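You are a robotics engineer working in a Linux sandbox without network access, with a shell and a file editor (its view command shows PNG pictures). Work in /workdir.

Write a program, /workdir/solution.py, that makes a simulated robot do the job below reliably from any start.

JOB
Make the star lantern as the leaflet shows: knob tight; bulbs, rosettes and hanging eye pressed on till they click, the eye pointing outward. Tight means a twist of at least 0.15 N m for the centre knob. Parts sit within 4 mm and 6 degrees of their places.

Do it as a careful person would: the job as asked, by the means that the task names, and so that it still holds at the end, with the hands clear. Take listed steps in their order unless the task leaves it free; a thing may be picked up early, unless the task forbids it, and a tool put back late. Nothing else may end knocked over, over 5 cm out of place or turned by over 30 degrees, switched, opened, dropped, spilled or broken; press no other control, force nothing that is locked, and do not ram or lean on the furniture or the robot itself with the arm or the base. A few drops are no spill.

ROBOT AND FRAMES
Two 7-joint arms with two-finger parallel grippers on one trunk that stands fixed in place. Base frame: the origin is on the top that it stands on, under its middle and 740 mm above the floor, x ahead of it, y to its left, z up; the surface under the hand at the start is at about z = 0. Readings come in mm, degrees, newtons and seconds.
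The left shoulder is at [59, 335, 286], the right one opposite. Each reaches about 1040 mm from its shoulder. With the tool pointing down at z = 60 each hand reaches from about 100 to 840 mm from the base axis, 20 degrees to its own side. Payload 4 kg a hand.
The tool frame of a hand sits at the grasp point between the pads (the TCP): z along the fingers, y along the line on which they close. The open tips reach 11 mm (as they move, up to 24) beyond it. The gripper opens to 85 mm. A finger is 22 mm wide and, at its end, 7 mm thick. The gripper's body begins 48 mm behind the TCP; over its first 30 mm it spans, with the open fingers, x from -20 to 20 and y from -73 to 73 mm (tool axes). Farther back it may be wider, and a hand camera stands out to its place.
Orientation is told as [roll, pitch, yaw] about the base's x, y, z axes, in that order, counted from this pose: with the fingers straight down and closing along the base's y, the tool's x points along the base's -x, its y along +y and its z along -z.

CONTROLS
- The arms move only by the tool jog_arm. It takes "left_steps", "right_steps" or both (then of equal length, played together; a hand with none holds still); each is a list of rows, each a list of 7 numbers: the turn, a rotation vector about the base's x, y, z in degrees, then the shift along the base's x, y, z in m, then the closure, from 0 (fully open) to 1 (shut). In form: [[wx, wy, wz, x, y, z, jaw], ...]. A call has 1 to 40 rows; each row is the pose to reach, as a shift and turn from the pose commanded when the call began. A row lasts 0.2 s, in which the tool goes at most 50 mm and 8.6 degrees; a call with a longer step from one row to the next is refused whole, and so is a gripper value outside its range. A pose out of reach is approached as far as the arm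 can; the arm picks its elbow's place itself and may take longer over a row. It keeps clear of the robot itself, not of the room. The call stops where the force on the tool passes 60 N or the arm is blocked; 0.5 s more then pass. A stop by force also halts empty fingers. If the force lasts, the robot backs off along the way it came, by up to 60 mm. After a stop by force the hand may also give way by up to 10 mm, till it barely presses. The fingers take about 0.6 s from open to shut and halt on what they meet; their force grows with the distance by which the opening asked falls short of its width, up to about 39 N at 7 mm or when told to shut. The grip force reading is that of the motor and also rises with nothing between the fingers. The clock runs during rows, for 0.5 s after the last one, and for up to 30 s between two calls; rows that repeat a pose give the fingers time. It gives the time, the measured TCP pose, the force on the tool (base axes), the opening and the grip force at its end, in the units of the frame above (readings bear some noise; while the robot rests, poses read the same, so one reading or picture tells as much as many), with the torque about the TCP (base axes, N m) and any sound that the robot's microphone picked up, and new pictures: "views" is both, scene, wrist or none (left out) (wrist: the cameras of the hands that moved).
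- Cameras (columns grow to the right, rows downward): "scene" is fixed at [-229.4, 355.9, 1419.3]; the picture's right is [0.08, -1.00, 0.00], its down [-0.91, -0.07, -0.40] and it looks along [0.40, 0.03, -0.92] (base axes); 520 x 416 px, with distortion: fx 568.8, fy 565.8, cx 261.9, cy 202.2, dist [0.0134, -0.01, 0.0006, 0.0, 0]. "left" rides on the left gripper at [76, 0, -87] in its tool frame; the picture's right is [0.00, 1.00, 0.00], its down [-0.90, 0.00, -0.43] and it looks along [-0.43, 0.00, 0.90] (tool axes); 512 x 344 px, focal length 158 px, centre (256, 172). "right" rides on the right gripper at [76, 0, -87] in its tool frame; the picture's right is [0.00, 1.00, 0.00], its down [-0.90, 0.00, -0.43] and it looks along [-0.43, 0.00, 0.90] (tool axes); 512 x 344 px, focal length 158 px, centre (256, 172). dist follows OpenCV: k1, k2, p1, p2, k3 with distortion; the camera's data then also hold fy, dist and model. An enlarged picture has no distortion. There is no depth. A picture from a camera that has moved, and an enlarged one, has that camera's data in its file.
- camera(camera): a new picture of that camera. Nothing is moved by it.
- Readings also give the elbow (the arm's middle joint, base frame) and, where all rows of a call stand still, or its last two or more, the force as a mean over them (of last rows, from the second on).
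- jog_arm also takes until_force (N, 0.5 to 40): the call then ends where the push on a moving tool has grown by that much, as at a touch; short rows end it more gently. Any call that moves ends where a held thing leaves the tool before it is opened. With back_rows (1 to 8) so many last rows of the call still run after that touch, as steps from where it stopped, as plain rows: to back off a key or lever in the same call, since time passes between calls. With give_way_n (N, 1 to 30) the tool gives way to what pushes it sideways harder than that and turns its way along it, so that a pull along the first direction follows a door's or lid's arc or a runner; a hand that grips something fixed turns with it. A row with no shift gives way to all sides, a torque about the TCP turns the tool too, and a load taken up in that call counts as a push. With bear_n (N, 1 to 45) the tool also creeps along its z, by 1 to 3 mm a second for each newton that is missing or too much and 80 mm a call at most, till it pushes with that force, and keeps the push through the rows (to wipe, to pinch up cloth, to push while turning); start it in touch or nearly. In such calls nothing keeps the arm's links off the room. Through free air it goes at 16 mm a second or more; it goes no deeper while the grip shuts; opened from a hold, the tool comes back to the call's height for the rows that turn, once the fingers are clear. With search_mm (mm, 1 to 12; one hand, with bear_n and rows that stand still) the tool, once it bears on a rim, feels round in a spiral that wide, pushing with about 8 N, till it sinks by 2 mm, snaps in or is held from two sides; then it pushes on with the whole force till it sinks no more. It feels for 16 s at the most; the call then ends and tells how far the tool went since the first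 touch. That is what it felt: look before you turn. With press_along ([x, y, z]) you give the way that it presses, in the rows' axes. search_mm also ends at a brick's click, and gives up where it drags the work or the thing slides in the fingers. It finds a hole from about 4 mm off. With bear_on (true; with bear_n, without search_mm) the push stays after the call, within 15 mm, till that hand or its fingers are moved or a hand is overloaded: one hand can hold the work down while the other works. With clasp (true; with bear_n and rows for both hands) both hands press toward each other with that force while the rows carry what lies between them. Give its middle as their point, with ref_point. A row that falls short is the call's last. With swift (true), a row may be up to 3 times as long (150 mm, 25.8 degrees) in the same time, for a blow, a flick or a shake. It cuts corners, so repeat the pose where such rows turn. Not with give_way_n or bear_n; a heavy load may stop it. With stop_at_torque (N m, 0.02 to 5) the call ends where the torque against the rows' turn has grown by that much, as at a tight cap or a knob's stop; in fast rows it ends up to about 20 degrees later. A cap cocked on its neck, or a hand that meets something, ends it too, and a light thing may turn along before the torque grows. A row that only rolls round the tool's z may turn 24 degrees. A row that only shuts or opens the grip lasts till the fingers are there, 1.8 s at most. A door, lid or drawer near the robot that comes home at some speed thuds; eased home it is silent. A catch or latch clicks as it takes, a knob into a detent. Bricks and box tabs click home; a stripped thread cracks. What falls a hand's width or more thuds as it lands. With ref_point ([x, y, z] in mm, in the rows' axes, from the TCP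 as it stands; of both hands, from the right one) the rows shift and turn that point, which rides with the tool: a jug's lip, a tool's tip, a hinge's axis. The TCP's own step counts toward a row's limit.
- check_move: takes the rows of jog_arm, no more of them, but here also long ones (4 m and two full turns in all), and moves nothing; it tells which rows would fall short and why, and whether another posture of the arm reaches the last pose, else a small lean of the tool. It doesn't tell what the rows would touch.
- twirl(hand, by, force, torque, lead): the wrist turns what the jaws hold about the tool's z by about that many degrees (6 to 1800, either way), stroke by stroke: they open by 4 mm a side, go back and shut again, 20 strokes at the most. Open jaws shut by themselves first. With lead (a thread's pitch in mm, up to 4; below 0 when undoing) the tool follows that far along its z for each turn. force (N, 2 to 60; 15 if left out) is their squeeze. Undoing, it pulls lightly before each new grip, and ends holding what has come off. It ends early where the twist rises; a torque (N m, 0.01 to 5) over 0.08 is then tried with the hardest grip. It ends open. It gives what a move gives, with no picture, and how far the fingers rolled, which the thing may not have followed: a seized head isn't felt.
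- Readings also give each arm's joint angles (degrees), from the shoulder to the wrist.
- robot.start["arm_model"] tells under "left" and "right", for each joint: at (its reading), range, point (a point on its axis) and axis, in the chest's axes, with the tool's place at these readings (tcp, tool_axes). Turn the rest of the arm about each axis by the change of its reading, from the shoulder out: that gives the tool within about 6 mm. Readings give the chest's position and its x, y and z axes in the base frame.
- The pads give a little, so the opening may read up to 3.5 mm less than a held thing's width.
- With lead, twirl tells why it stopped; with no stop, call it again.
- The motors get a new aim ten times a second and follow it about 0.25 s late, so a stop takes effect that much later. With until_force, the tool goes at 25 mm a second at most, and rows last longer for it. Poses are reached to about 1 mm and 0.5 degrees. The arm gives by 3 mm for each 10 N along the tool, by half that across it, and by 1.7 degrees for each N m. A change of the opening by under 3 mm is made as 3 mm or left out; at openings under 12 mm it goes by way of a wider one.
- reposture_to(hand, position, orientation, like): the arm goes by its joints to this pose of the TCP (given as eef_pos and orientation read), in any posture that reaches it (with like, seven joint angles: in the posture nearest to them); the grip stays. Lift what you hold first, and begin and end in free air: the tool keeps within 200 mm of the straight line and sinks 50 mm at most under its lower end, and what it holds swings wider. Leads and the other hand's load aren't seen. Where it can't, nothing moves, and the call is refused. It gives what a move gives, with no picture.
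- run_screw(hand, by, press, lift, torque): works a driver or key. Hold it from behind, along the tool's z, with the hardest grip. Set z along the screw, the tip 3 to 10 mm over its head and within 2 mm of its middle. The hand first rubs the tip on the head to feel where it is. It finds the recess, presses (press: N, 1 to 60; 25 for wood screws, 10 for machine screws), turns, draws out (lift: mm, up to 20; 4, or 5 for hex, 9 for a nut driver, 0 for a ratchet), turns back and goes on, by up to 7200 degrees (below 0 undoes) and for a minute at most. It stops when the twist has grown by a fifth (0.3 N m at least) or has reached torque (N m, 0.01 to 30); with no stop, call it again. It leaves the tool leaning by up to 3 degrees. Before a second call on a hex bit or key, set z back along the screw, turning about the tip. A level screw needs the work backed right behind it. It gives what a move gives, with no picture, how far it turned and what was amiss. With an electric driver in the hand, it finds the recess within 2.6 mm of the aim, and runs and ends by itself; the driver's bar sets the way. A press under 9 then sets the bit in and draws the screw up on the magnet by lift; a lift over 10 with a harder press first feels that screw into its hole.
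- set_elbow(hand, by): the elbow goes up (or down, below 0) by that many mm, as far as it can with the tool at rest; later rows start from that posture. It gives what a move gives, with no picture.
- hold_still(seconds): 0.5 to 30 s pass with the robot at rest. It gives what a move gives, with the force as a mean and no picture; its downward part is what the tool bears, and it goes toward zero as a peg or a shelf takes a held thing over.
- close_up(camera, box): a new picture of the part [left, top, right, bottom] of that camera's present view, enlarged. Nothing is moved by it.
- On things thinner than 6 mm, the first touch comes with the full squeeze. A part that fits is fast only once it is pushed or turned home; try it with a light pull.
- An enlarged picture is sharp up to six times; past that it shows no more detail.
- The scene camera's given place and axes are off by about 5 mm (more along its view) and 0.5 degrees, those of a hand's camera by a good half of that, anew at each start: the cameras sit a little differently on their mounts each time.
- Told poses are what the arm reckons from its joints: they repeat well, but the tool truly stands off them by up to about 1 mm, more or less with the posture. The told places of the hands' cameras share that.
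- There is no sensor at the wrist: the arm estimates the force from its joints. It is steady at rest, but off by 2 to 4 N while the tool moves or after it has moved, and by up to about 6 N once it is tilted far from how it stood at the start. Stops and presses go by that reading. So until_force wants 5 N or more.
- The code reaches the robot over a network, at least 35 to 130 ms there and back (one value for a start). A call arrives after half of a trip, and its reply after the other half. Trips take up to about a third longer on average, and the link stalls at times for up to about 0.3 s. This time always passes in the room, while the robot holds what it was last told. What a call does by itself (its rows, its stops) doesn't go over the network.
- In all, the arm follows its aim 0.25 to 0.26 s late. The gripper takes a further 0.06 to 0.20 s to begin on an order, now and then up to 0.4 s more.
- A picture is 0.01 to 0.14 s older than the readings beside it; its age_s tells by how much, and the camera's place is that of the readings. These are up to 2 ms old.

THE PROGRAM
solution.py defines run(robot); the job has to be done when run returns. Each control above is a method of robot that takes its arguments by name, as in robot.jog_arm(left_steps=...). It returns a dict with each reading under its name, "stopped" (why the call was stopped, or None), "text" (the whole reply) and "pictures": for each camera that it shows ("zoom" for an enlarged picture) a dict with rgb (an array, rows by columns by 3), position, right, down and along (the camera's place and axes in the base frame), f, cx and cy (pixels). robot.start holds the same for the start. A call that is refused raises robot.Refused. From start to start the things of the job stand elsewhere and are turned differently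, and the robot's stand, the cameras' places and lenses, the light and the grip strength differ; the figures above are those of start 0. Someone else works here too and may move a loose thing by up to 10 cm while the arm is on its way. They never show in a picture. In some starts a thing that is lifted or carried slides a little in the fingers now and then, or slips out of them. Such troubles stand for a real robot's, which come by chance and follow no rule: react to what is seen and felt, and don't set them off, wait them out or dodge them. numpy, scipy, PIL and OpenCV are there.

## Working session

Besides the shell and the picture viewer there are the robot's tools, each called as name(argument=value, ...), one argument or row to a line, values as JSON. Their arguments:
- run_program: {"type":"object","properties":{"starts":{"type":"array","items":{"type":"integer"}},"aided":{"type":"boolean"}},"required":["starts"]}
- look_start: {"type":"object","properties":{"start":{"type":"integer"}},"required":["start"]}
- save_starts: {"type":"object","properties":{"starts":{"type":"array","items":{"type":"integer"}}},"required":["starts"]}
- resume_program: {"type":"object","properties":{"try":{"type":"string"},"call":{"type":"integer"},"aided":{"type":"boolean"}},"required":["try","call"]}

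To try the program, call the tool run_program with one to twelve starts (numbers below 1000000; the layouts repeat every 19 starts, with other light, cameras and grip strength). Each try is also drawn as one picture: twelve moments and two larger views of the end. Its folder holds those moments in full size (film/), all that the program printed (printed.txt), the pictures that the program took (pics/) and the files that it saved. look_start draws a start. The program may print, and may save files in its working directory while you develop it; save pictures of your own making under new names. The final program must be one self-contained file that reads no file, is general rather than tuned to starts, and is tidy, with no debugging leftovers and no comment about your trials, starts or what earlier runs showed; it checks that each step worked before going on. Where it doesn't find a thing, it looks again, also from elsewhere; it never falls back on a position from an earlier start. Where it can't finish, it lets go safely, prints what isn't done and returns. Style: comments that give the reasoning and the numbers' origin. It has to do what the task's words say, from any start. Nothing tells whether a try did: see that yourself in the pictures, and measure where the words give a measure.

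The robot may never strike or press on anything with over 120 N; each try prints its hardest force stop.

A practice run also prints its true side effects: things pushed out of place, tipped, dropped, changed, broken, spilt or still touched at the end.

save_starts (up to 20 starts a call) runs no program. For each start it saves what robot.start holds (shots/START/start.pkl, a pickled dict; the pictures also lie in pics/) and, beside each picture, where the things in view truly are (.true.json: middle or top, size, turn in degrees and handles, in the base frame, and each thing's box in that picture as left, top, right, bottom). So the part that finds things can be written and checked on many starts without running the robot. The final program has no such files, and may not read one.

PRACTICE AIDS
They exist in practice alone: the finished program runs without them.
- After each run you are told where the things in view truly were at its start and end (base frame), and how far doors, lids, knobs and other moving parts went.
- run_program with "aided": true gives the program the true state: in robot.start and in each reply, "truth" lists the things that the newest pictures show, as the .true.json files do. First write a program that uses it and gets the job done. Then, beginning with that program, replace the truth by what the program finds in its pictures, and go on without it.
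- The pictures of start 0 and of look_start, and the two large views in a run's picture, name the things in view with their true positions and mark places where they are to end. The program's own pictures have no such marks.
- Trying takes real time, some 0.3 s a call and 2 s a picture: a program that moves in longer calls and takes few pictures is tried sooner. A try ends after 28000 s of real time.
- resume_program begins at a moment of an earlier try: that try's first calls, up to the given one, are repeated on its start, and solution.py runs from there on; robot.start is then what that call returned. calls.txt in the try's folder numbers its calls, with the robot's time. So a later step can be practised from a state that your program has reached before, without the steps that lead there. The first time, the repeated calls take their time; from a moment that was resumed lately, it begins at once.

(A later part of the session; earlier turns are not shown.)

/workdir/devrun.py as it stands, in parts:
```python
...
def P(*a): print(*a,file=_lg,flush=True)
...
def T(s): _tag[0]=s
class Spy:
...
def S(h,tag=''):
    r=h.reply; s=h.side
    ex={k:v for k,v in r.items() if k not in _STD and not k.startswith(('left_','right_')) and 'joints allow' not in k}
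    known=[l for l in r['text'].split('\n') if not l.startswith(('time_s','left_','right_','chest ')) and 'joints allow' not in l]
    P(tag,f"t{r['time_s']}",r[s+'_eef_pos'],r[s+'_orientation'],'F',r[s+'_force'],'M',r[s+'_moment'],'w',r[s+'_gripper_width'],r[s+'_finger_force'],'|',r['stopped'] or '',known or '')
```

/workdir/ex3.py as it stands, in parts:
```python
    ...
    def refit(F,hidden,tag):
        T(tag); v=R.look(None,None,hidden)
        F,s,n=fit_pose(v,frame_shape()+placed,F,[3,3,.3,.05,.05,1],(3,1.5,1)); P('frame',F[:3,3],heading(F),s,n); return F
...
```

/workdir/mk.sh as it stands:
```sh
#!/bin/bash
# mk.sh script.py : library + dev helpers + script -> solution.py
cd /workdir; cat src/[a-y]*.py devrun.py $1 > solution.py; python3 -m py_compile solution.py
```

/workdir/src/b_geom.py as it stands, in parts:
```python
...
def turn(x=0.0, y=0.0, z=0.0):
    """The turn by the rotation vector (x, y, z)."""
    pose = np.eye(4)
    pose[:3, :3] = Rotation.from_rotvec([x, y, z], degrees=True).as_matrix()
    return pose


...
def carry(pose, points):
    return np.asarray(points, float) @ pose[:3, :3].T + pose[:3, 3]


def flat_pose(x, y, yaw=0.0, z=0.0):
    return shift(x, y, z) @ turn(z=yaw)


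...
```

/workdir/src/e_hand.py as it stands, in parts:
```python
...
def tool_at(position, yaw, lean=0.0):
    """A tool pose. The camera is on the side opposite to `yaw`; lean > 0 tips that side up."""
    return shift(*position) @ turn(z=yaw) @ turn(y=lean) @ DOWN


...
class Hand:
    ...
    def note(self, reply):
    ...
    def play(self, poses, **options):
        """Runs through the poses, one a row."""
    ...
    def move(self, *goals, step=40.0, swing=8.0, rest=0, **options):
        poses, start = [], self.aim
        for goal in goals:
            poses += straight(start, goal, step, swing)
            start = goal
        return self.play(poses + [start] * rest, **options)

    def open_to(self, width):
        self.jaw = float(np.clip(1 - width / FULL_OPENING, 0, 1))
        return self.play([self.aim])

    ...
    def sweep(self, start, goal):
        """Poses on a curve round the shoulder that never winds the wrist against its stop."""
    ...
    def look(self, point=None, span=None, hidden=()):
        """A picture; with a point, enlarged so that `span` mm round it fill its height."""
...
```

View /workdir/v/t.png

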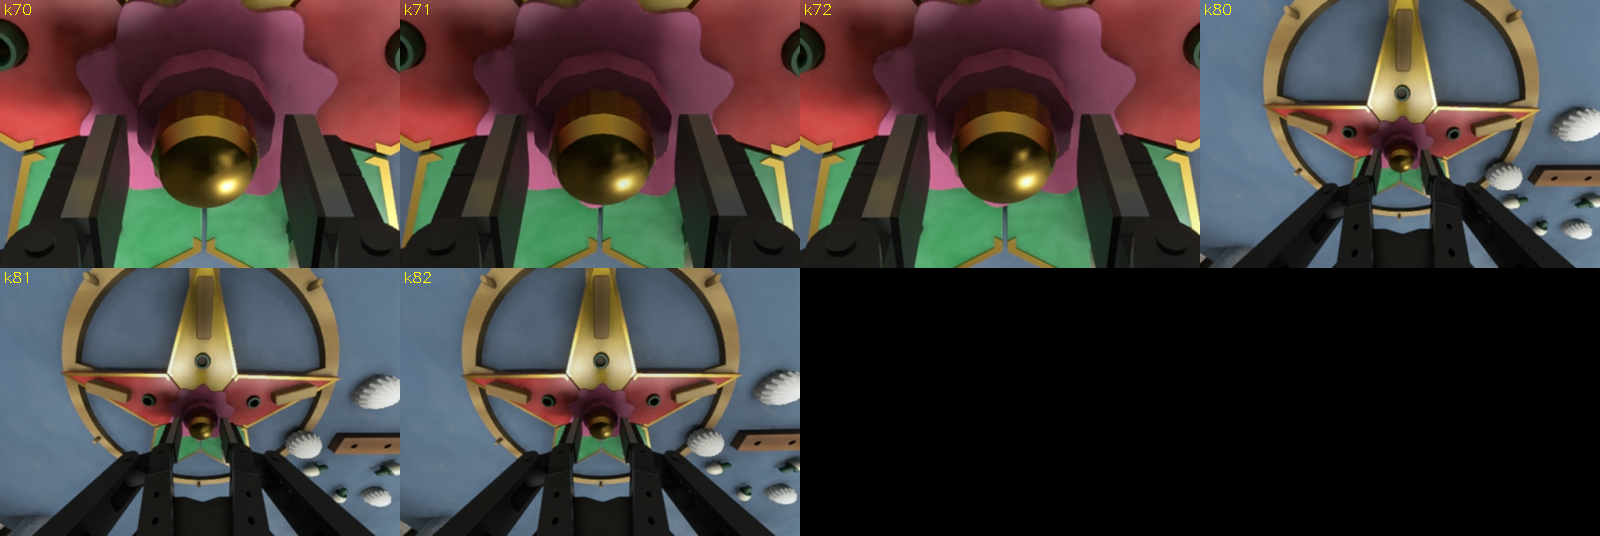

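```bash
cd /workdir && tail -4 runs/010_start15/calls.txt; cat exhead.py > ex3.py; cat >> ex3.py <<'EOF'
    F=flat_pose(386,-46.2,-1)
    R.move(tool_at([386.0,-46.3,57.5],-90),swing=8,rest=2); S(R,'start')
    for i in range(6):
        R.move(turn(z=0)@R.aim@turn(z=3),rest=2); S(R,'free')
    R.open_to(0); S(R,'shut')
    R.note(robot.hold_still(seconds=1)); S(R,'still')
    for i in range(14):
        R.move(R.aim@turn(z=3),rest=2); S(R,'turn')
        if i%3==2: F=refit(F,[],f'k8{i}')
    for i in range(14):
        R.move(R.aim@turn(z=3),rest=2,bear_n=18); S(R,'bear')
        if i%3==2: F=refit(F,[],f'k9{i}')
EOF
./mk.sh ex3.py
```

```text
177 493.2 s camera
178 509.2 s twirl
179 509.4 s close_up
180 509.5 s camera
```

resume_program(
  try="010_start15",
  call=178,
)

```text
start 15: the program ran to its end; ended at 560 s after 45 calls; force stops 0; side effects: star flower is still touched; star knob is still touched; picture: runs/011_start15/film.png
truly, at the start (base frame, mm): yellow star point middle [284.0, 196.0, 11.0], turned -89.0 degrees; red star point middle [536.0, 226.0, 11.0], turned -80.0 degrees; green star point middle [460.0, 344.0, 11.0], turned -90.0 degrees; green star point middle [414.0, 212.0, 11.0], turned -91.0 degrees; red star point middle [304.0, 354.0, 11.0], turned -74.0 degrees; centre flower middle [630.0, -466.0, 7.0], turned -105.0 degrees; fairy bulb middle [147.0, -219.0, 9.0], turned 46.0 degrees; fairy bulb middle [276.0, -231.0, 9.0], turned -71.0 degrees; fairy bulb middle [633.0, -362.0, 9.0], turned -29.0 degrees; fairy bulb middle [201.0, -310.0, 9.0], turned -1.0 degrees; fairy bulb middle [274.0, -353.0, 9.0], turned 129.0 degrees; white rosette middle [196.0, -379.0, 11.0], turned -48.0 degrees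; white rosette middle [494.0, -295.0, 11.0], turned 125.0 degrees; white rosette middle [389.0, -372.0, 11.0], turned -28.0 degrees; white rosette middle [696.0, -334.0, 11.0], turned 166.0 degrees; white rosette middle [410.0, -246.0, 11.0], turned -139.0 degrees
truly, at the end (base frame, mm): yellow star point middle [467.0, -54.0, 19.0], turned -6.0 degrees; red star point middle [419.0, 28.0, 19.0], turned 66.0 degrees; green star point middle [326.0, 8.0, 19.0], turned 139.0 degrees; green star point middle [317.0, -86.0, 19.0], turned -149.0 degrees; red star point middle [404.0, -124.0, 19.0], turned -77.0 degrees; centre flower middle [387.0, -45.0, 23.0], turned -117.0 degrees; fairy bulb middle [147.0, -219.0, 9.0], turned 46.0 degrees; fairy bulb middle [276.0, -231.0, 9.0], turned -71.0 degrees; fairy bulb middle [335.0, -76.0, 26.0], turned -95.0 degrees; fairy bulb middle [201.0, -310.0, 9.0], turned -1.0 degrees; fairy bulb middle [274.0, -353.0, 9.0], turned 129.0 degrees; white rosette middle [196.0, -379.0, 11.0], turned -48.0 degrees; white rosette middle [329.0, -179.0, 19.0], turned 120.0 degrees; white rosette middle [389.0, -372.0, 11.0], turned -28.0 degrees; white rosette middle [696.0, -334.0, 11.0], turned 166.0 degrees; white rosette middle [410.0, -246.0, 11.0], turned -139.0 degrees
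```

```bash
cd /workdir && cut -c1-260 runs/011_start15/log.txt | tail -n +2
```

```text
start t512.7 [385.8, -46.1, 57.7] [-0.1, 0.2, -90.2] F [-0.3, -0.8, -0.8] M [0.16, -0.08, -0.01] w 85.3 0.2 |  
free t514.0 [385.8, -46.1, 57.7] [-0.1, 0.2, -93.1] F [-0.7, 0.6, 0.5] M [-0.08, -0.05, -0.06] w 85.3 0.0 |  
free t515.2 [385.9, -46.3, 57.5] [-0.1, 0.2, -96.3] F [-0.6, 0.4, -0.5] M [0.02, -0.06, -0.04] w 85.3 0.0 |  
free t516.4 [385.9, -46.3, 57.5] [-0.1, 0.2, -99.1] F [-0.1, 0.5, -0.4] M [0.0, 0.03, 0.02] w 85.3 0.1 |  
free t517.7 [386.0, -46.5, 57.4] [-0.1, 0.2, -102.0] F [0.0, 1.9, 0.0] M [-0.09, 0.08, 0.07] w 85.3 0.0 |  
free t518.9 [386.0, -46.6, 57.2] [-0.1, 0.1, -105.2] F [-0.6, -0.7, 0.1] M [0.2, -0.15, -0.08] w 85.3 0.0 |  
free t520.1 [386.1, -46.7, 57.1] [-0.1, 0.1, -108.1] F [-0.7, 0.6, 1.4] M [-0.15, -0.03, -0.01] w 85.3 0.1 |  
shut t521.6 [385.1, -46.5, 57.4] [-0.3, 0.1, -108.0] F [-1.9, 0.3, 0.6] M [0.04, 0.15, 0.05] w 26.7 25.6 |  
still t523.2 [385.2, -46.5, 57.4] [-0.3, 0.1, -108.0] F [-2.0, 0.0, 1.0] M [0.08, 0.16, 0.09] w 26.7 25.7 |  
turn t524.5 [385.7, -46.7, 57.3] [-0.3, 0.1, -110.8] F [-2.7, 1.8, 1.7] M [-0.19, -0.17, 0.24] w 26.7 25.5 |  
turn t525.7 [385.6, -46.6, 57.2] [-0.1, 0.2, -113.8] F [-1.0, 0.3, 0.4] M [0.01, -0.14, 0.25] w 26.7 26.0 |  
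turn t526.9 [385.6, -46.6, 57.2] [-0.1, 0.1, -116.9] F [-1.5, -0.7, -0.3] M [0.31, -0.1, 0.17] w 26.7 26.2 |  
frame [386.41 -45.86   0.37] -1.755618333960545 0.5518134715025906 772
turn t528.5 [385.7, -46.5, 57.2] [-0.1, 0.2, -119.7] F [-0.5, 0.6, -0.4] M [0.08, -0.19, 0.22] w 26.7 25.6 |  
turn t529.7 [385.6, -46.7, 57.1] [-0.2, 0.0, -122.7] F [-0.6, -1.1, 0.2] M [-0.05, 0.04, 0.23] w 26.7 26.2 |  
turn t530.9 [386.0, -46.2, 57.0] [-0.2, 0.0, -125.9] F [1.5, -0.1, 1.3] M [0.17, 0.08, -0.02] w 26.7 25.2 |  
frame [386.31 -46.21   0.57] -1.8792533961489948 0.5767263427109974 782
turn t532.4 [385.8, -46.6, 57.0] [-0.2, 0.0, -128.9] F [-0.8, -0.2, 1.1] M [-0.01, 0.02, 0.11] w 26.7 26.1 |  
turn t533.6 [385.9, -46.4, 57.0] [-0.3, 0.0, -131.9] F [-1.0, -0.3, 0.4] M [0.16, -0.15, -0.01] w 26.7 25.6 |  
turn t534.9 [385.8, -46.5, 57.0] [-0.3, 0.0, -135.2] F [-0.6, -0.4, 0.8] M [0.16, 0.02, 0.02] w 26.5 25.8 |  
frame [386.29 -46.15   0.79] -2.0253567740379816 0.5614489003880984 773
turn t536.3 [385.8, -46.4, 56.9] [-0.1, 0.1, -138.0] F [-0.8, 0.5, 0.0] M [0.01, -0.13, -0.04] w 25.9 25.6 |  
turn t538.3 [385.6, -46.6, 57.0] [-0.1, 0.0, -141.2] F [-1.5, 0.2, -1.5] M [0.0, -0.09, -0.07] w 25.7 25.6 |  
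turn t539.5 [385.8, -46.2, 57.1] [-0.1, 0.0, -144.1] F [-0.7, 1.2, -0.8] M [-0.07, -0.19, 0.05] w 25.7 25.7 |  
frame [386.46 -45.93   0.76] -2.231580125618461 0.5390728476821192 755
turn t541.0 [385.6, -46.5, 57.1] [-0.1, 0.0, -146.8] F [-0.6, 1.4, -0.3] M [-0.09, -0.17, 0.01] w 25.7 25.4 |  
turn t542.2 [386.1, -45.9, 57.1] [-0.1, -0.1, -150.2] F [-0.7, 0.7, 0.3] M [-0.11, -0.11, 0.07] w 25.7 26.3 |  
bear t543.4 [386.4, -45.5, 55.9] [0.0, 0.1, -152.9] F [-4.3, -3.4, 14.9] M [-0.18, -0.04, 0.17] w 25.7 26.0 |  
bear t544.7 [386.8, -45.2, 53.8] [0.0, 0.3, -155.6] F [-4.2, -1.4, 16.3] M [-0.29, -0.17, 0.2] w 25.7 26.2 |  
bear t545.9 [387.3, -45.1, 52.6] [0.0, 0.2, -158.4] F [-1.1, -2.5, 16.8] M [-0.39, 0.27, 0.4] w 25.9 25.8 |  
frame [386.35 -45.87   0.66] -2.2622916169654834 0.4896551724137931 725
bear t547.4 [387.9, -44.9, 52.6] [0.0, 0.5, -161.3] F [-1.2, -2.5, 18.2] M [-0.15, 0.17, 0.12] w 26.5 25.8 |  
bear t548.6 [388.2, -44.9, 52.6] [0.0, 0.4, -164.4] F [-0.3, -3.8, 17.8] M [0.05, -0.05, 0.47] w 26.7 26.2 |  
bear t549.8 [389.0, -44.9, 52.7] [-0.1, 0.5, -167.6] F [-0.6, -1.4, 16.7] M [-0.33, 0.0, 0.29] w 26.7 25.7 |  
frame [386.21 -45.56   0.62] -2.2789085029575245 0.5110803324099723 722
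bear t551.3 [389.4, -45.1, 52.5] [-0.1, 0.4, -170.7] F [0.4, -4.1, 17.8] M [-0.29, -0.08, 0.26] w 26.7 25.8 |  
bear t552.5 [390.2, -45.2, 52.9] [-0.1, 0.5, -173.6] F [0.8, -2.7, 18.4] M [-0.34, -0.08, 0.25] w 26.7 25.9 |  
bear t553.8 [390.8, -45.3, 52.8] [-0.1, 0.7, -176.8] F [1.6, -4.7, 17.7] M [-0.14, -0.05, 0.18] w 26.7 25.8 |  
frame [386.53 -45.61   0.54] -2.4602767381271273 0.5324858757062146 708
bear t555.2 [391.7, -45.6, 52.8] [-0.2, 0.6, -179.8] F [2.4, -4.0, 17.5] M [-0.29, -0.13, 0.1] w 26.7 25.7 |  
bear t556.4 [392.2, -45.9, 52.6] [-0.2, 0.7, 177.0] F [3.3, -4.8, 17.6] M [-0.38, -0.17, 0.15] w 26.5 25.9 |  
bear t557.7 [392.9, -46.0, 52.8] [-0.2, 0.4, 174.1] F [4.7, -4.0, 17.5] M [-0.39, -0.14, 0.17] w 26.5 26.3 |  
frame [386.54 -45.61   0.54] -2.846708273240391 0.526685393258427 712
bear t559.1 [393.4, -46.3, 52.8] [-0.2, 0.6, 170.9] F [4.7, -5.7, 18.6] M [-0.37, -0.27, 0.1] w 25.9 25.6 |  
bear t560.3 [393.6, -47.4, 52.7] [-0.2, 0.8, 167.9] F [7.1, -4.8, 17.2] M [-0.48, -0.13, 0.22] w 25.7 25.8 |  
```

```bash
cd /workdir
cat > ex4.py <<'EOF'
def run(robot):
    robot=Spy(robot); L=Hand(robot,'left'); R=Hand(robot,'right')
    def view(h,b,tag):
        b=b*(1 if h.side=='left' else -1)
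        p=h.shoulder+carry(turn(z=b),[390,0,0]); p[2]=290
        g=tool_at(p,b+180,25)
        h.play(h.sweep(h.aim,g)+[g]); P(h.side,b,h.joints,h.pose[:3,3]-p,h.reply['stopped'])
        if tag: T(tag); h.look()
    view(R,60,'r0'); view(L,60,'l0'); view(L,12,'l1'); view(L,-36,'l2'); view(L,60,None)
    view(R,12,'r1'); view(R,-36,'r2')
EOF
./mk.sh ex4.py
```

```text
(no output)
```

run_program(
  starts=[0,1,2,3,4,5,6,7,8,9,10,18],
)

```text
start 0: the program ran to its end; ended at 25 s after 13 calls; force stops 0; side effects: none; picture: runs/012_start0/film.png
truly, at the start (base frame, mm): yellow star point middle [160.0, 596.0, 11.0], turned 123.0 degrees; red star point middle [568.0, 645.0, 11.0], turned -14.0 degrees; green star point middle [462.0, 764.0, 11.0], turned -10.0 degrees; green star point middle [385.0, 603.0, 11.0], turned -57.0 degrees; red star point middle [256.0, 752.0, 11.0], turned 161.0 degrees; centre flower middle [584.0, 117.0, 7.0], turned -88.0 degrees; fairy bulb middle [110.0, 127.0, 9.0], turned 109.0 degrees; fairy bulb middle [370.0, -64.0, 9.0], turned 78.0 degrees; fairy bulb middle [510.0, 167.0, 9.0], turned 125.0 degrees; fairy bulb middle [201.0, 178.0, 9.0], turned -122.0 degrees; fairy bulb middle [619.0, -81.0, 9.0], turned 15.0 degrees; white rosette middle [663.0, -23.0, 11.0], turned 117.0 degrees; white rosette middle [702.0, 42.0, 11.0], turned -178.0 degrees; white rosette middle [149.0, -5.0, 11.0], turned 4.0 degrees; white rosette middle [431.0, -31.0, 11.0], turned 28.0 degrees; white rosette middle [504.0, 77.0, 11.0], turned -70.0 degrees
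truly, at the end (base frame, mm): yellow star point middle [160.0, 596.0, 11.0], turned 123.0 degrees; red star point middle [568.0, 645.0, 11.0], turned -14.0 degrees; green star point middle [462.0, 764.0, 11.0], turned -10.0 degrees; green star point middle [385.0, 603.0, 11.0], turned -57.0 degrees; red star point middle [256.0, 752.0, 11.0], turned 161.0 degrees; centre flower middle [584.0, 117.0, 7.0], turned -88.0 degrees; fairy bulb middle [110.0, 127.0, 9.0], turned 109.0 degrees; fairy bulb middle [370.0, -64.0, 9.0], turned 78.0 degrees; fairy bulb middle [510.0, 167.0, 9.0], turned 125.0 degrees; fairy bulb middle [201.0, 178.0, 9.0], turned -122.0 degrees; fairy bulb middle [619.0, -81.0, 9.0], turned 15.0 degrees; white rosette middle [663.0, -23.0, 11.0], turned 117.0 degrees; white rosette middle [702.0, 42.0, 11.0], turned -178.0 degrees; white rosette middle [149.0, -5.0, 11.0], turned 4.0 degrees; white rosette middle [431.0, -31.0, 11.0], turned 28.0 degrees; white rosette middle [504.0, 77.0, 11.0], turned -70.0 degrees

start 1: the program ran to its end; ended at 28 s after 13 calls; force stops 0; side effects: none; picture: runs/012_start1/film.png
truly, at the start (base frame, mm): yellow star point middle [146.0, 133.0, 11.0], turned -61.0 degrees; red star point middle [660.0, 274.0, 11.0], turned 82.0 degrees; green star point middle [536.0, 346.0, 11.0], turned -78.0 degrees; green star point middle [310.0, 217.0, 11.0], turned -102.0 degrees; red star point middle [374.0, 350.0, 11.0], turned -171.0 degrees; centre flower middle [442.0, -271.0, 7.0], turned 83.0 degrees; fairy bulb middle [164.0, -69.0, 9.0], turned 117.0 degrees; fairy bulb middle [475.0, -375.0, 9.0], turned 91.0 degrees; fairy bulb middle [245.0, -426.0, 9.0], turned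 110.0 degrees; fairy bulb middle [131.0, -141.0, 9.0], turned 141.0 degrees; fairy bulb middle [399.0, -354.0, 9.0], turned 177.0 degrees; white rosette middle [183.0, -281.0, 11.0], turned 83.0 degrees; white rosette middle [459.0, -460.0, 11.0], turned -10.0 degrees; white rosette middle [259.0, -278.0, 11.0], turned -92.0 degrees; white rosette middle [609.0, -291.0, 11.0], turned 78.0 degrees; white rosette middle [390.0, -420.0, 11.0], turned -13.0 degrees
truly, at the end (base frame, mm): yellow star point middle [146.0, 133.0, 11.0], turned -61.0 degrees; red star point middle [660.0, 274.0, 11.0], turned 82.0 degrees; green star point middle [536.0, 346.0, 11.0], turned -78.0 degrees; green star point middle [310.0, 217.0, 11.0], turned -102.0 degrees; red star point middle [374.0, 350.0, 11.0], turned -171.0 degrees; centre flower middle [442.0, -271.0, 7.0], turned 83.0 degrees; fairy bulb middle [164.0, -69.0, 9.0], turned 117.0 degrees; fairy bulb middle [475.0, -375.0, 9.0], turned 91.0 degrees; fairy bulb middle [245.0, -426.0, 9.0], turned 110.0 degrees; fairy bulb middle [131.0, -141.0, 9.0], turned 141.0 degrees; fairy bulb middle [399.0, -354.0, 9.0], turned 177.0 degrees; white rosette middle [183.0, -281.0, 11.0], turned 83.0 degrees; white rosette middle [459.0, -460.0, 11.0], turned -10.0 degrees; white rosette middle [259.0, -278.0, 11.0], turned -92.0 degrees; white rosette middle [609.0, -291.0, 11.0], turned 78.0 degrees; white rosette middle [390.0, -420.0, 11.0], turned -13.0 degrees

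start 2: the program ran to its end; ended at 28 s after 13 calls; force stops 0; side effects: none; picture: runs/012_start2/film.png
truly, at the start (base frame, mm): yellow star point middle [212.0, 167.0, 11.0], turned -95.0 degrees; red star point middle [470.0, 161.0, 11.0], turned -76.0 degrees; green star point middle [470.0, 322.0, 11.0], turned 0.0 degrees; green star point middle [370.0, 158.0, 11.0], turned -90.0 degrees; red star point middle [330.0, 302.0, 11.0], turned -108.0 degrees; centre flower middle [477.0, -316.0, 7.0], turned -101.0 degrees; fairy bulb middle [381.0, -461.0, 9.0], turned 162.0 degrees; fairy bulb middle [435.0, -412.0, 9.0], turned -115.0 degrees; fairy bulb middle [218.0, -314.0, 9.0], turned 144.0 degrees; fairy bulb middle [531.0, -412.0, 9.0], turned 52.0 degrees; fairy bulb middle [179.0, -510.0, 9.0], turned -118.0 degrees; white rosette middle [377.0, -516.0, 11.0], turned -41.0 degrees; white rosette middle [392.0, -307.0, 11.0], turned 152.0 degrees; white rosette middle [154.0, -430.0, 11.0], turned 136.0 degrees; white rosette middle [447.0, -500.0, 11.0], turned 138.0 degrees; white rosette middle [638.0, -440.0, 11.0], turned 39.0 degrees
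truly, at the end (base frame, mm): yellow star point middle [212.0, 167.0, 11.0], turned -95.0 degrees; red star point middle [470.0, 161.0, 11.0], turned -76.0 degrees; green star point middle [470.0, 322.0, 11.0], turned 0.0 degrees; green star point middle [370.0, 158.0, 11.0], turned -90.0 degrees; red star point middle [330.0, 302.0, 11.0], turned -108.0 degrees; centre flower middle [477.0, -316.0, 7.0], turned -101.0 degrees; fairy bulb middle [381.0, -461.0, 9.0], turned 162.0 degrees; fairy bulb middle [435.0, -412.0, 9.0], turned -115.0 degrees; fairy bulb middle [218.0, -314.0, 9.0], turned 144.0 degrees; fairy bulb middle [531.0, -412.0, 9.0], turned 52.0 degrees; fairy bulb middle [179.0, -510.0, 9.0], turned -118.0 degrees; white rosette middle [377.0, -516.0, 11.0], turned -41.0 degrees; white rosette middle [392.0, -307.0, 11.0], turned 152.0 degrees; white rosette middle [154.0, -430.0, 11.0], turned 136.0 degrees; white rosette middle [447.0, -500.0, 11.0], turned 138.0 degrees; white rosette middle [638.0, -440.0, 11.0], turned 39.0 degrees

start 3: the program ran to its end; ended at 25 s after 13 calls; force stops 0; side effects: none; picture: runs/012_start3/film.png
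truly, at the start (base frame, mm): yellow star point middle [115.0, 677.0, 11.0], turned 145.0 degrees; red star point middle [495.0, 733.0, 11.0], turned -88.0 degrees; green star point middle [539.0, 893.0, 11.0], turned 29.0 degrees; green star point middle [382.0, 699.0, 11.0], turned -93.0 degrees; red star point middle [326.0, 862.0, 11.0], turned -84.0 degrees; centre flower middle [471.0, 239.0, 7.0], turned -112.0 degrees; fairy bulb middle [192.0, 377.0, 9.0], turned 61.0 degrees; fairy bulb middle [196.0, 267.0, 9.0], turned 126.0 degrees; fairy bulb middle [668.0, 184.0, 9.0], turned 66.0 degrees; fairy bulb middle [273.0, 248.0, 9.0], turned 55.0 degrees; fairy bulb middle [568.0, 90.0, 9.0], turned 75.0 degrees; white rosette middle [273.0, 128.0, 11.0], turned 35.0 degrees; white rosette middle [379.0, 258.0, 11.0], turned 2.0 degrees; white rosette middle [474.0, 24.0, 11.0], turned 107.0 degrees; white rosette middle [410.0, 39.0, 11.0], turned -71.0 degrees; white rosette middle [414.0, 130.0, 11.0], turned 40.0 degrees
truly, at the end (base frame, mm): yellow star point middle [115.0, 677.0, 11.0], turned 145.0 degrees; red star point middle [495.0, 733.0, 11.0], turned -88.0 degrees; green star point middle [539.0, 893.0, 11.0], turned 29.0 degrees; green star point middle [382.0, 699.0, 11.0], turned -93.0 degrees; red star point middle [326.0, 862.0, 11.0], turned -84.0 degrees; centre flower middle [471.0, 239.0, 7.0], turned -112.0 degrees; fairy bulb middle [192.0, 377.0, 9.0], turned 61.0 degrees; fairy bulb middle [196.0, 267.0, 9.0], turned 126.0 degrees; fairy bulb middle [668.0, 184.0, 9.0], turned 66.0 degrees; fairy bulb middle [273.0, 248.0, 9.0], turned 55.0 degrees; fairy bulb middle [568.0, 90.0, 9.0], turned 75.0 degrees; white rosette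 middle [273.0, 128.0, 11.0], turned 35.0 degrees; white rosette middle [379.0, 258.0, 11.0], turned 2.0 degrees; white rosette middle [474.0, 24.0, 11.0], turned 107.0 degrees; white rosette middle [410.0, 39.0, 11.0], turned -71.0 degrees; white rosette middle [414.0, 130.0, 11.0], turned 40.0 degrees

start 4: the program ran to its end; ended at 25 s after 13 calls; force stops 0; side effects: none; picture: runs/012_start4/film.png
truly, at the start (base frame, mm): yellow star point middle [239.0, 222.0, 11.0], turned -79.0 degrees; red star point middle [500.0, 211.0, 11.0], turned -95.0 degrees; green star point middle [626.0, 291.0, 11.0], turned -93.0 degrees; green star point middle [405.0, 214.0, 11.0], turned -90.0 degrees; red star point middle [353.0, 355.0, 11.0], turned -77.0 degrees; centre flower middle [565.0, -275.0, 7.0], turned -90.0 degrees; fairy bulb middle [481.0, -218.0, 9.0], turned -173.0 degrees; fairy bulb middle [503.0, -286.0, 9.0], turned -94.0 degrees; fairy bulb middle [386.0, -492.0, 9.0], turned -131.0 degrees; fairy bulb middle [263.0, -486.0, 9.0], turned 75.0 degrees; fairy bulb middle [672.0, -329.0, 9.0], turned -150.0 degrees; white rosette middle [407.0, -292.0, 11.0], turned 121.0 degrees; white rosette middle [117.0, -237.0, 11.0], turned -80.0 degrees; white rosette middle [172.0, -390.0, 11.0], turned 166.0 degrees; white rosette middle [481.0, -357.0, 11.0], turned 133.0 degrees; white rosette middle [571.0, -461.0, 11.0], turned 40.0 degrees
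truly, at the end (base frame, mm): yellow star point middle [239.0, 222.0, 11.0], turned -79.0 degrees; red star point middle [500.0, 211.0, 11.0], turned -95.0 degrees; green star point middle [626.0, 291.0, 11.0], turned -93.0 degrees; green star point middle [405.0, 214.0, 11.0], turned -90.0 degrees; red star point middle [353.0, 355.0, 11.0], turned -77.0 degrees; centre flower middle [565.0, -275.0, 7.0], turned -90.0 degrees; fairy bulb middle [481.0, -218.0, 9.0], turned -173.0 degrees; fairy bulb middle [503.0, -286.0, 9.0], turned -94.0 degrees; fairy bulb middle [386.0, -492.0, 9.0], turned -131.0 degrees; fairy bulb middle [263.0, -486.0, 9.0], turned 75.0 degrees; fairy bulb middle [672.0, -329.0, 9.0], turned -150.0 degrees; white rosette middle [407.0, -292.0, 11.0], turned 121.0 degrees; white rosette middle [117.0, -237.0, 11.0], turned -80.0 degrees; white rosette middle [172.0, -390.0, 11.0], turned 166.0 degrees; white rosette middle [481.0, -357.0, 11.0], turned 133.0 degrees; white rosette middle [571.0, -461.0, 11.0], turned 40.0 degrees

start 5: the program ran to its end; ended at 26 s after 13 calls; force stops 0; side effects: none; picture: runs/012_start5/film.png
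truly, at the start (base frame, mm): yellow star point middle [123.0, 178.0, 11.0], turned 42.0 degrees; red star point middle [523.0, 219.0, 11.0], turned -92.0 degrees; green star point middle [447.0, 371.0, 11.0], turned 31.0 degrees; green star point middle [372.0, 199.0, 11.0], turned -95.0 degrees; red star point middle [225.0, 362.0, 11.0], turned 179.0 degrees; centre flower middle [581.0, -281.0, 7.0], turned -84.0 degrees; fairy bulb middle [267.0, -350.0, 9.0], turned 163.0 degrees; fairy bulb middle [216.0, -446.0, 9.0], turned 147.0 degrees; fairy bulb middle [660.0, -481.0, 9.0], turned 57.0 degrees; fairy bulb middle [356.0, -481.0, 8.0], turned -66.0 degrees; fairy bulb middle [439.0, -468.0, 9.0], turned -75.0 degrees; white rosette middle [461.0, -305.0, 11.0], turned -80.0 degrees; white rosette middle [457.0, -232.0, 11.0], turned -128.0 degrees; white rosette middle [446.0, -399.0, 11.0], turned -116.0 degrees; white rosette middle [737.0, -348.0, 11.0], turned 170.0 degrees; white rosette middle [184.0, -271.0, 11.0], turned -124.0 degrees
truly, at the end (base frame, mm): yellow star point middle [123.0, 178.0, 11.0], turned 42.0 degrees; red star point middle [523.0, 219.0, 11.0], turned -92.0 degrees; green star point middle [447.0, 371.0, 11.0], turned 31.0 degrees; green star point middle [372.0, 199.0, 11.0], turned -95.0 degrees; red star point middle [225.0, 362.0, 11.0], turned 179.0 degrees; centre flower middle [581.0, -281.0, 7.0], turned -84.0 degrees; fairy bulb middle [267.0, -350.0, 9.0], turned 163.0 degrees; fairy bulb middle [216.0, -446.0, 9.0], turned 147.0 degrees; fairy bulb middle [660.0, -481.0, 9.0], turned 57.0 degrees; fairy bulb middle [356.0, -481.0, 8.0], turned -66.0 degrees; fairy bulb middle [439.0, -468.0, 9.0],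 turned -75.0 degrees; white rosette middle [461.0, -305.0, 11.0], turned -80.0 degrees; white rosette middle [457.0, -232.0, 11.0], turned -128.0 degrees; white rosette middle [446.0, -399.0, 11.0], turned -116.0 degrees; white rosette middle [737.0, -348.0, 11.0], turned 170.0 degrees; white rosette middle [184.0, -271.0, 11.0], turned -124.0 degrees

start 6: the program ran to its end; ended at 25 s after 13 calls; force stops 0; side effects: none; picture: runs/012_start6/film.png
truly, at the start (base frame, mm): yellow star point middle [187.0, 157.0, 11.0], turned 101.0 degrees; red star point middle [458.0, 152.0, 11.0], turned -82.0 degrees; green star point middle [519.0, 327.0, 11.0], turned 31.0 degrees; green star point middle [333.0, 178.0, 11.0], turned -92.0 degrees; red star point middle [203.0, 325.0, 11.0], turned 159.0 degrees; centre flower middle [478.0, -313.0, 7.0], turned -60.0 degrees; fairy bulb middle [371.0, -329.0, 9.0], turned 97.0 degrees; fairy bulb middle [343.0, -413.0, 9.0], turned 157.0 degrees; fairy bulb middle [121.0, -211.0, 9.0], turned 89.0 degrees; fairy bulb middle [580.0, -453.0, 9.0], turned 31.0 degrees; fairy bulb middle [234.0, -435.0, 9.0], turned 91.0 degrees; white rosette middle [155.0, -300.0, 11.0], turned -140.0 degrees; white rosette middle [612.0, -374.0, 11.0], turned -20.0 degrees; white rosette middle [664.0, -452.0, 11.0], turned -98.0 degrees; white rosette middle [414.0, -441.0, 11.0], turned -139.0 degrees; centre knob middle [433.0, -525.0, 10.0], turned 151.0 degrees
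truly, at the end (base frame, mm): yellow star point middle [187.0, 157.0, 11.0], turned 101.0 degrees; red star point middle [458.0, 152.0, 11.0], turned -82.0 degrees; green star point middle [519.0, 327.0, 11.0], turned 31.0 degrees; green star point middle [333.0, 178.0, 11.0], turned -92.0 degrees; red star point middle [203.0, 325.0, 11.0], turned 159.0 degrees; centre flower middle [478.0, -313.0, 7.0], turned -60.0 degrees; fairy bulb middle [371.0, -329.0, 9.0], turned 97.0 degrees; fairy bulb middle [343.0, -413.0, 9.0], turned 157.0 degrees; fairy bulb middle [121.0, -211.0, 9.0], turned 89.0 degrees; fairy bulb middle [580.0, -453.0, 9.0], turned 31.0 degrees; fairy bulb middle [234.0, -435.0, 9.0], turned 91.0 degrees; white rosette middle [155.0, -300.0, 11.0], turned -140.0 degrees; white rosette middle [612.0, -374.0, 11.0], turned -20.0 degrees; white rosette middle [143.0, -538.0, 11.0], turned 146.0 degrees; white rosette middle [664.0, -452.0, 11.0], turned -98.0 degrees; white rosette middle [414.0, -441.0, 11.0], turned -139.0 degrees

start 7: the program ran to its end; ended at 28 s after 13 calls; force stops 0; side effects: none; picture: runs/012_start7/film.png
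truly, at the start (base frame, mm): yellow star point middle [181.0, 244.0, 11.0], turned -107.0 degrees; red star point middle [547.0, 241.0, 11.0], turned 6.0 degrees; green star point middle [607.0, 375.0, 11.0], turned -82.0 degrees; green star point middle [386.0, 206.0, 11.0], turned -80.0 degrees; red star point middle [406.0, 352.0, 11.0], turned -80.0 degrees; centre flower middle [551.0, -245.0, 7.0], turned -94.0 degrees; fairy bulb middle [197.0, -417.0, 9.0], turned 77.0 degrees; fairy bulb middle [694.0, -279.0, 9.0], turned -110.0 degrees; fairy bulb middle [174.0, -37.0, 9.0], turned -14.0 degrees; fairy bulb middle [432.0, -353.0, 9.0], turned -103.0 degrees; fairy bulb middle [380.0, -413.0, 9.0], turned 74.0 degrees; white rosette middle [149.0, -282.0, 11.0], turned 179.0 degrees; white rosette middle [571.0, -363.0, 11.0], turned -32.0 degrees; white rosette middle [444.0, -479.0, 11.0], turned -124.0 degrees; white rosette middle [434.0, -253.0, 11.0], turned 137.0 degrees; white rosette middle [482.0, -412.0, 11.0], turned 20.0 degrees
truly, at the end (base frame, mm): yellow star point middle [181.0, 244.0, 11.0], turned -107.0 degrees; red star point middle [547.0, 241.0, 11.0], turned 6.0 degrees; green star point middle [607.0, 375.0, 11.0], turned -82.0 degrees; green star point middle [386.0, 206.0, 11.0], turned -80.0 degrees; red star point middle [406.0, 352.0, 11.0], turned -80.0 degrees; centre flower middle [551.0, -245.0, 7.0], turned -94.0 degrees; fairy bulb middle [197.0, -417.0, 9.0], turned 77.0 degrees; fairy bulb middle [694.0, -279.0, 9.0], turned -110.0 degrees; fairy bulb middle [174.0, -37.0, 9.0], turned -14.0 degrees; fairy bulb middle [432.0, -353.0, 9.0], turned -103.0 degrees; fairy bulb middle [380.0, -413.0, 9.0],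 turned 74.0 degrees; white rosette middle [149.0, -282.0, 11.0], turned 179.0 degrees; white rosette middle [571.0, -363.0, 11.0], turned -32.0 degrees; white rosette middle [444.0, -479.0, 11.0], turned -124.0 degrees; white rosette middle [434.0, -253.0, 11.0], turned 137.0 degrees; white rosette middle [482.0, -412.0, 11.0], turned 20.0 degrees

start 8: the program ran to its end; ended at 25 s after 13 calls; force stops 0; side effects: none; picture: runs/012_start8/film.png
truly, at the start (base frame, mm): yellow star point middle [158.0, 523.0, 11.0], turned 176.0 degrees; red star point middle [510.0, 504.0, 11.0], turned -83.0 degrees; green star point middle [560.0, 662.0, 11.0], turned 17.0 degrees; green star point middle [405.0, 509.0, 11.0], turned -85.0 degrees; red star point middle [291.0, 652.0, 11.0], turned 89.0 degrees; centre flower middle [509.0, 17.0, 7.0], turned 104.0 degrees; fairy bulb middle [247.0, 78.0, 9.0], turned -141.0 degrees; fairy bulb middle [401.0, 43.0, 9.0], turned 96.0 degrees; fairy bulb middle [173.0, -171.0, 9.0], turned 164.0 degrees; fairy bulb middle [582.0, -95.0, 9.0], turned -179.0 degrees; fairy bulb middle [243.0, -13.0, 9.0], turned -156.0 degrees; white rosette middle [142.0, 0.0, 11.0], turned -155.0 degrees; white rosette middle [258.0, -101.0, 11.0], turned -79.0 degrees; white rosette middle [515.0, -79.0, 11.0], turned 160.0 degrees; white rosette middle [630.0, -15.0, 11.0], turned -180.0 degrees; white rosette middle [585.0, -135.0, 11.0], turned -23.0 degrees
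truly, at the end (base frame, mm): yellow star point middle [158.0, 523.0, 11.0], turned 176.0 degrees; red star point middle [510.0, 504.0, 11.0], turned -83.0 degrees; green star point middle [560.0, 662.0, 11.0], turned 17.0 degrees; green star point middle [405.0, 509.0, 11.0], turned -85.0 degrees; red star point middle [291.0, 652.0, 11.0], turned 89.0 degrees; centre flower middle [509.0, 17.0, 7.0], turned 104.0 degrees; fairy bulb middle [247.0, 78.0, 9.0], turned -141.0 degrees; fairy bulb middle [401.0, 43.0, 9.0], turned 96.0 degrees; fairy bulb middle [173.0, -171.0, 9.0], turned 164.0 degrees; fairy bulb middle [582.0, -95.0, 9.0], turned -179.0 degrees; fairy bulb middle [243.0, -13.0, 9.0], turned -156.0 degrees; white rosette middle [142.0, 0.0, 11.0], turned -155.0 degrees; white rosette middle [258.0, -101.0, 11.0], turned -79.0 degrees; white rosette middle [515.0, -79.0, 11.0], turned 160.0 degrees; white rosette middle [630.0, -15.0, 11.0], turned -180.0 degrees; white rosette middle [585.0, -135.0, 11.0], turned -23.0 degrees

start 9: the program ran to its end; ended at 25 s after 13 calls; force stops 0; side effects: none; picture: runs/012_start9/film.png
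truly, at the start (base frame, mm): yellow star point middle [275.0, 198.0, 11.0], turned 165.0 degrees; red star point middle [598.0, 228.0, 11.0], turned -2.0 degrees; green star point middle [562.0, 360.0, 11.0], turned -42.0 degrees; green star point middle [407.0, 200.0, 11.0], turned -85.0 degrees; red star point middle [283.0, 392.0, 11.0], turned 7.0 degrees; centre flower middle [696.0, -350.0, 7.0], turned -70.0 degrees; fairy bulb middle [450.0, -347.0, 9.0], turned -2.0 degrees; fairy bulb middle [191.0, -371.0, 9.0], turned -23.0 degrees; fairy bulb middle [218.0, -428.0, 9.0], turned -135.0 degrees; fairy bulb middle [279.0, -462.0, 9.0], turned 47.0 degrees; fairy bulb middle [180.0, -165.0, 9.0], turned -101.0 degrees; white rosette middle [443.0, -274.0, 11.0], turned -158.0 degrees; white rosette middle [526.0, -463.0, 11.0], turned -124.0 degrees; white rosette middle [541.0, -332.0, 11.0], turned 173.0 degrees; white rosette middle [388.0, -420.0, 11.0], turned -7.0 degrees; white rosette middle [457.0, -415.0, 11.0], turned 118.0 degrees
truly, at the end (base frame, mm): yellow star point middle [275.0, 198.0, 11.0], turned 165.0 degrees; red star point middle [598.0, 228.0, 11.0], turned -2.0 degrees; green star point middle [562.0, 360.0, 11.0], turned -42.0 degrees; green star point middle [407.0, 200.0, 11.0], turned -85.0 degrees; red star point middle [283.0, 392.0, 11.0], turned 7.0 degrees; centre flower middle [696.0, -350.0, 7.0], turned -70.0 degrees; fairy bulb middle [450.0, -347.0, 9.0], turned -2.0 degrees; fairy bulb middle [191.0, -371.0, 9.0], turned -23.0 degrees; fairy bulb middle [218.0, -428.0, 9.0], turned -135.0 degrees; fairy bulb middle [279.0, -462.0, 9.0], turned 47.0 degrees; fairy bulb middle [180.0, -165.0, 9.0], turned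 -101.0 degrees; white rosette middle [443.0, -274.0, 11.0], turned -158.0 degrees; white rosette middle [526.0, -463.0, 11.0], turned -124.0 degrees; white rosette middle [541.0, -332.0, 11.0], turned 173.0 degrees; white rosette middle [388.0, -420.0, 11.0], turned -7.0 degrees; white rosette middle [457.0, -415.0, 11.0], turned 118.0 degrees

start 10: the program ran to its end; ended at 28 s after 13 calls; force stops 0; side effects: none; picture: runs/012_start10/film.png
truly, at the start (base frame, mm): yellow star point middle [166.0, 175.0, 11.0], turned 89.0 degrees; red star point middle [497.0, 248.0, 11.0], turned -91.0 degrees; green star point middle [477.0, 400.0, 11.0], turned -177.0 degrees; green star point middle [383.0, 204.0, 11.0], turned -97.0 degrees; red star point middle [217.0, 326.0, 11.0], turned 7.0 degrees; centre flower middle [533.0, -256.0, 7.0], turned 92.0 degrees; fairy bulb middle [615.0, -418.0, 9.0], turned 121.0 degrees; fairy bulb middle [129.0, -405.0, 9.0], turned -91.0 degrees; fairy bulb middle [649.0, -332.0, 9.0], turned -110.0 degrees; fairy bulb middle [205.0, -195.0, 9.0], turned 88.0 degrees; fairy bulb middle [237.0, -258.0, 9.0], turned -111.0 degrees; white rosette middle [412.0, -296.0, 11.0], turned -103.0 degrees; white rosette middle [440.0, -233.0, 11.0], turned 83.0 degrees; white rosette middle [146.0, -242.0, 11.0], turned -69.0 degrees; white rosette middle [508.0, -410.0, 11.0], turned 2.0 degrees; white rosette middle [571.0, -341.0, 11.0], turned 95.0 degrees
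truly, at the end (base frame, mm): yellow star point middle [166.0, 175.0, 11.0], turned 89.0 degrees; red star point middle [497.0, 248.0, 11.0], turned -91.0 degrees; green star point middle [477.0, 400.0, 11.0], turned -177.0 degrees; green star point middle [383.0, 204.0, 11.0], turned -97.0 degrees; red star point middle [217.0, 326.0, 11.0], turned 7.0 degrees; centre flower middle [533.0, -256.0, 7.0], turned 92.0 degrees; fairy bulb middle [615.0, -418.0, 9.0], turned 121.0 degrees; fairy bulb middle [129.0, -405.0, 9.0], turned -91.0 degrees; fairy bulb middle [649.0, -332.0, 9.0], turned -110.0 degrees; fairy bulb middle [205.0, -195.0, 9.0], turned 88.0 degrees; fairy bulb middle [237.0, -258.0, 9.0], turned -111.0 degrees; white rosette middle [412.0, -296.0, 11.0], turned -103.0 degrees; white rosette middle [440.0, -233.0, 11.0], turned 83.0 degrees; white rosette middle [146.0, -242.0, 11.0], turned -69.0 degrees; white rosette middle [508.0, -410.0, 11.0], turned 2.0 degrees; white rosette middle [571.0, -341.0, 11.0], turned 95.0 degrees

start 18: the program ran to its end; ended at 25 s after 13 calls; force stops 0; side effects: none; picture: runs/012_start18/film.png
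truly, at the start (base frame, mm): yellow star point middle [148.0, 597.0, 11.0], turned 157.0 degrees; red star point middle [616.0, 619.0, 11.0], turned 95.0 degrees; green star point middle [476.0, 630.0, 11.0], turned -124.0 degrees; green star point middle [398.0, 482.0, 11.0], turned 162.0 degrees; red star point middle [316.0, 650.0, 11.0], turned -90.0 degrees; centre flower middle [642.0, -157.0, 7.0], turned 162.0 degrees; fairy bulb middle [176.0, 54.0, 9.0], turned -169.0 degrees; fairy bulb middle [452.0, -42.0, 9.0], turned -145.0 degrees; fairy bulb middle [641.0, 56.0, 9.0], turned 21.0 degrees; fairy bulb middle [474.0, -146.0, 9.0], turned 172.0 degrees; fairy bulb middle [402.0, 33.0, 9.0], turned 11.0 degrees; white rosette middle [574.0, -47.0, 11.0], turned 52.0 degrees; white rosette middle [264.0, -113.0, 11.0], turned -91.0 degrees; white rosette middle [216.0, -12.0, 11.0], turned 89.0 degrees; white rosette middle [468.0, 52.0, 11.0], turned -165.0 degrees; white rosette middle [584.0, 23.0, 11.0], turned -170.0 degrees
truly, at the end (base frame, mm): yellow star point middle [148.0, 597.0, 11.0], turned 157.0 degrees; red star point middle [616.0, 619.0, 11.0], turned 95.0 degrees; green star point middle [476.0, 630.0, 11.0], turned -124.0 degrees; green star point middle [398.0, 482.0, 11.0], turned 162.0 degrees; red star point middle [316.0, 650.0, 11.0], turned -90.0 degrees; centre flower middle [642.0, -157.0, 7.0], turned 162.0 degrees; fairy bulb middle [176.0, 54.0, 9.0], turned -169.0 degrees; fairy bulb middle [452.0, -42.0, 9.0], turned -145.0 degrees; fairy bulb middle [641.0, 56.0, 9.0], turned 21.0 degrees; fairy bulb middle [474.0, -146.0, 9.0], turned 172.0 degrees; fairy bulb middle [402.0, 33.0, 9.0], turned 11.0 degrees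; white rosette middle [574.0, -47.0, 11.0], turned 52.0 degrees; white rosette middle [264.0, -113.0, 11.0], turned -91.0 degrees; white rosette middle [216.0, -12.0, 11.0], turned 89.0 degrees; white rosette middle [468.0, 52.0, 11.0], turned -165.0 degrees; white rosette middle [584.0, 23.0, 11.0], turned -170.0 degrees
```

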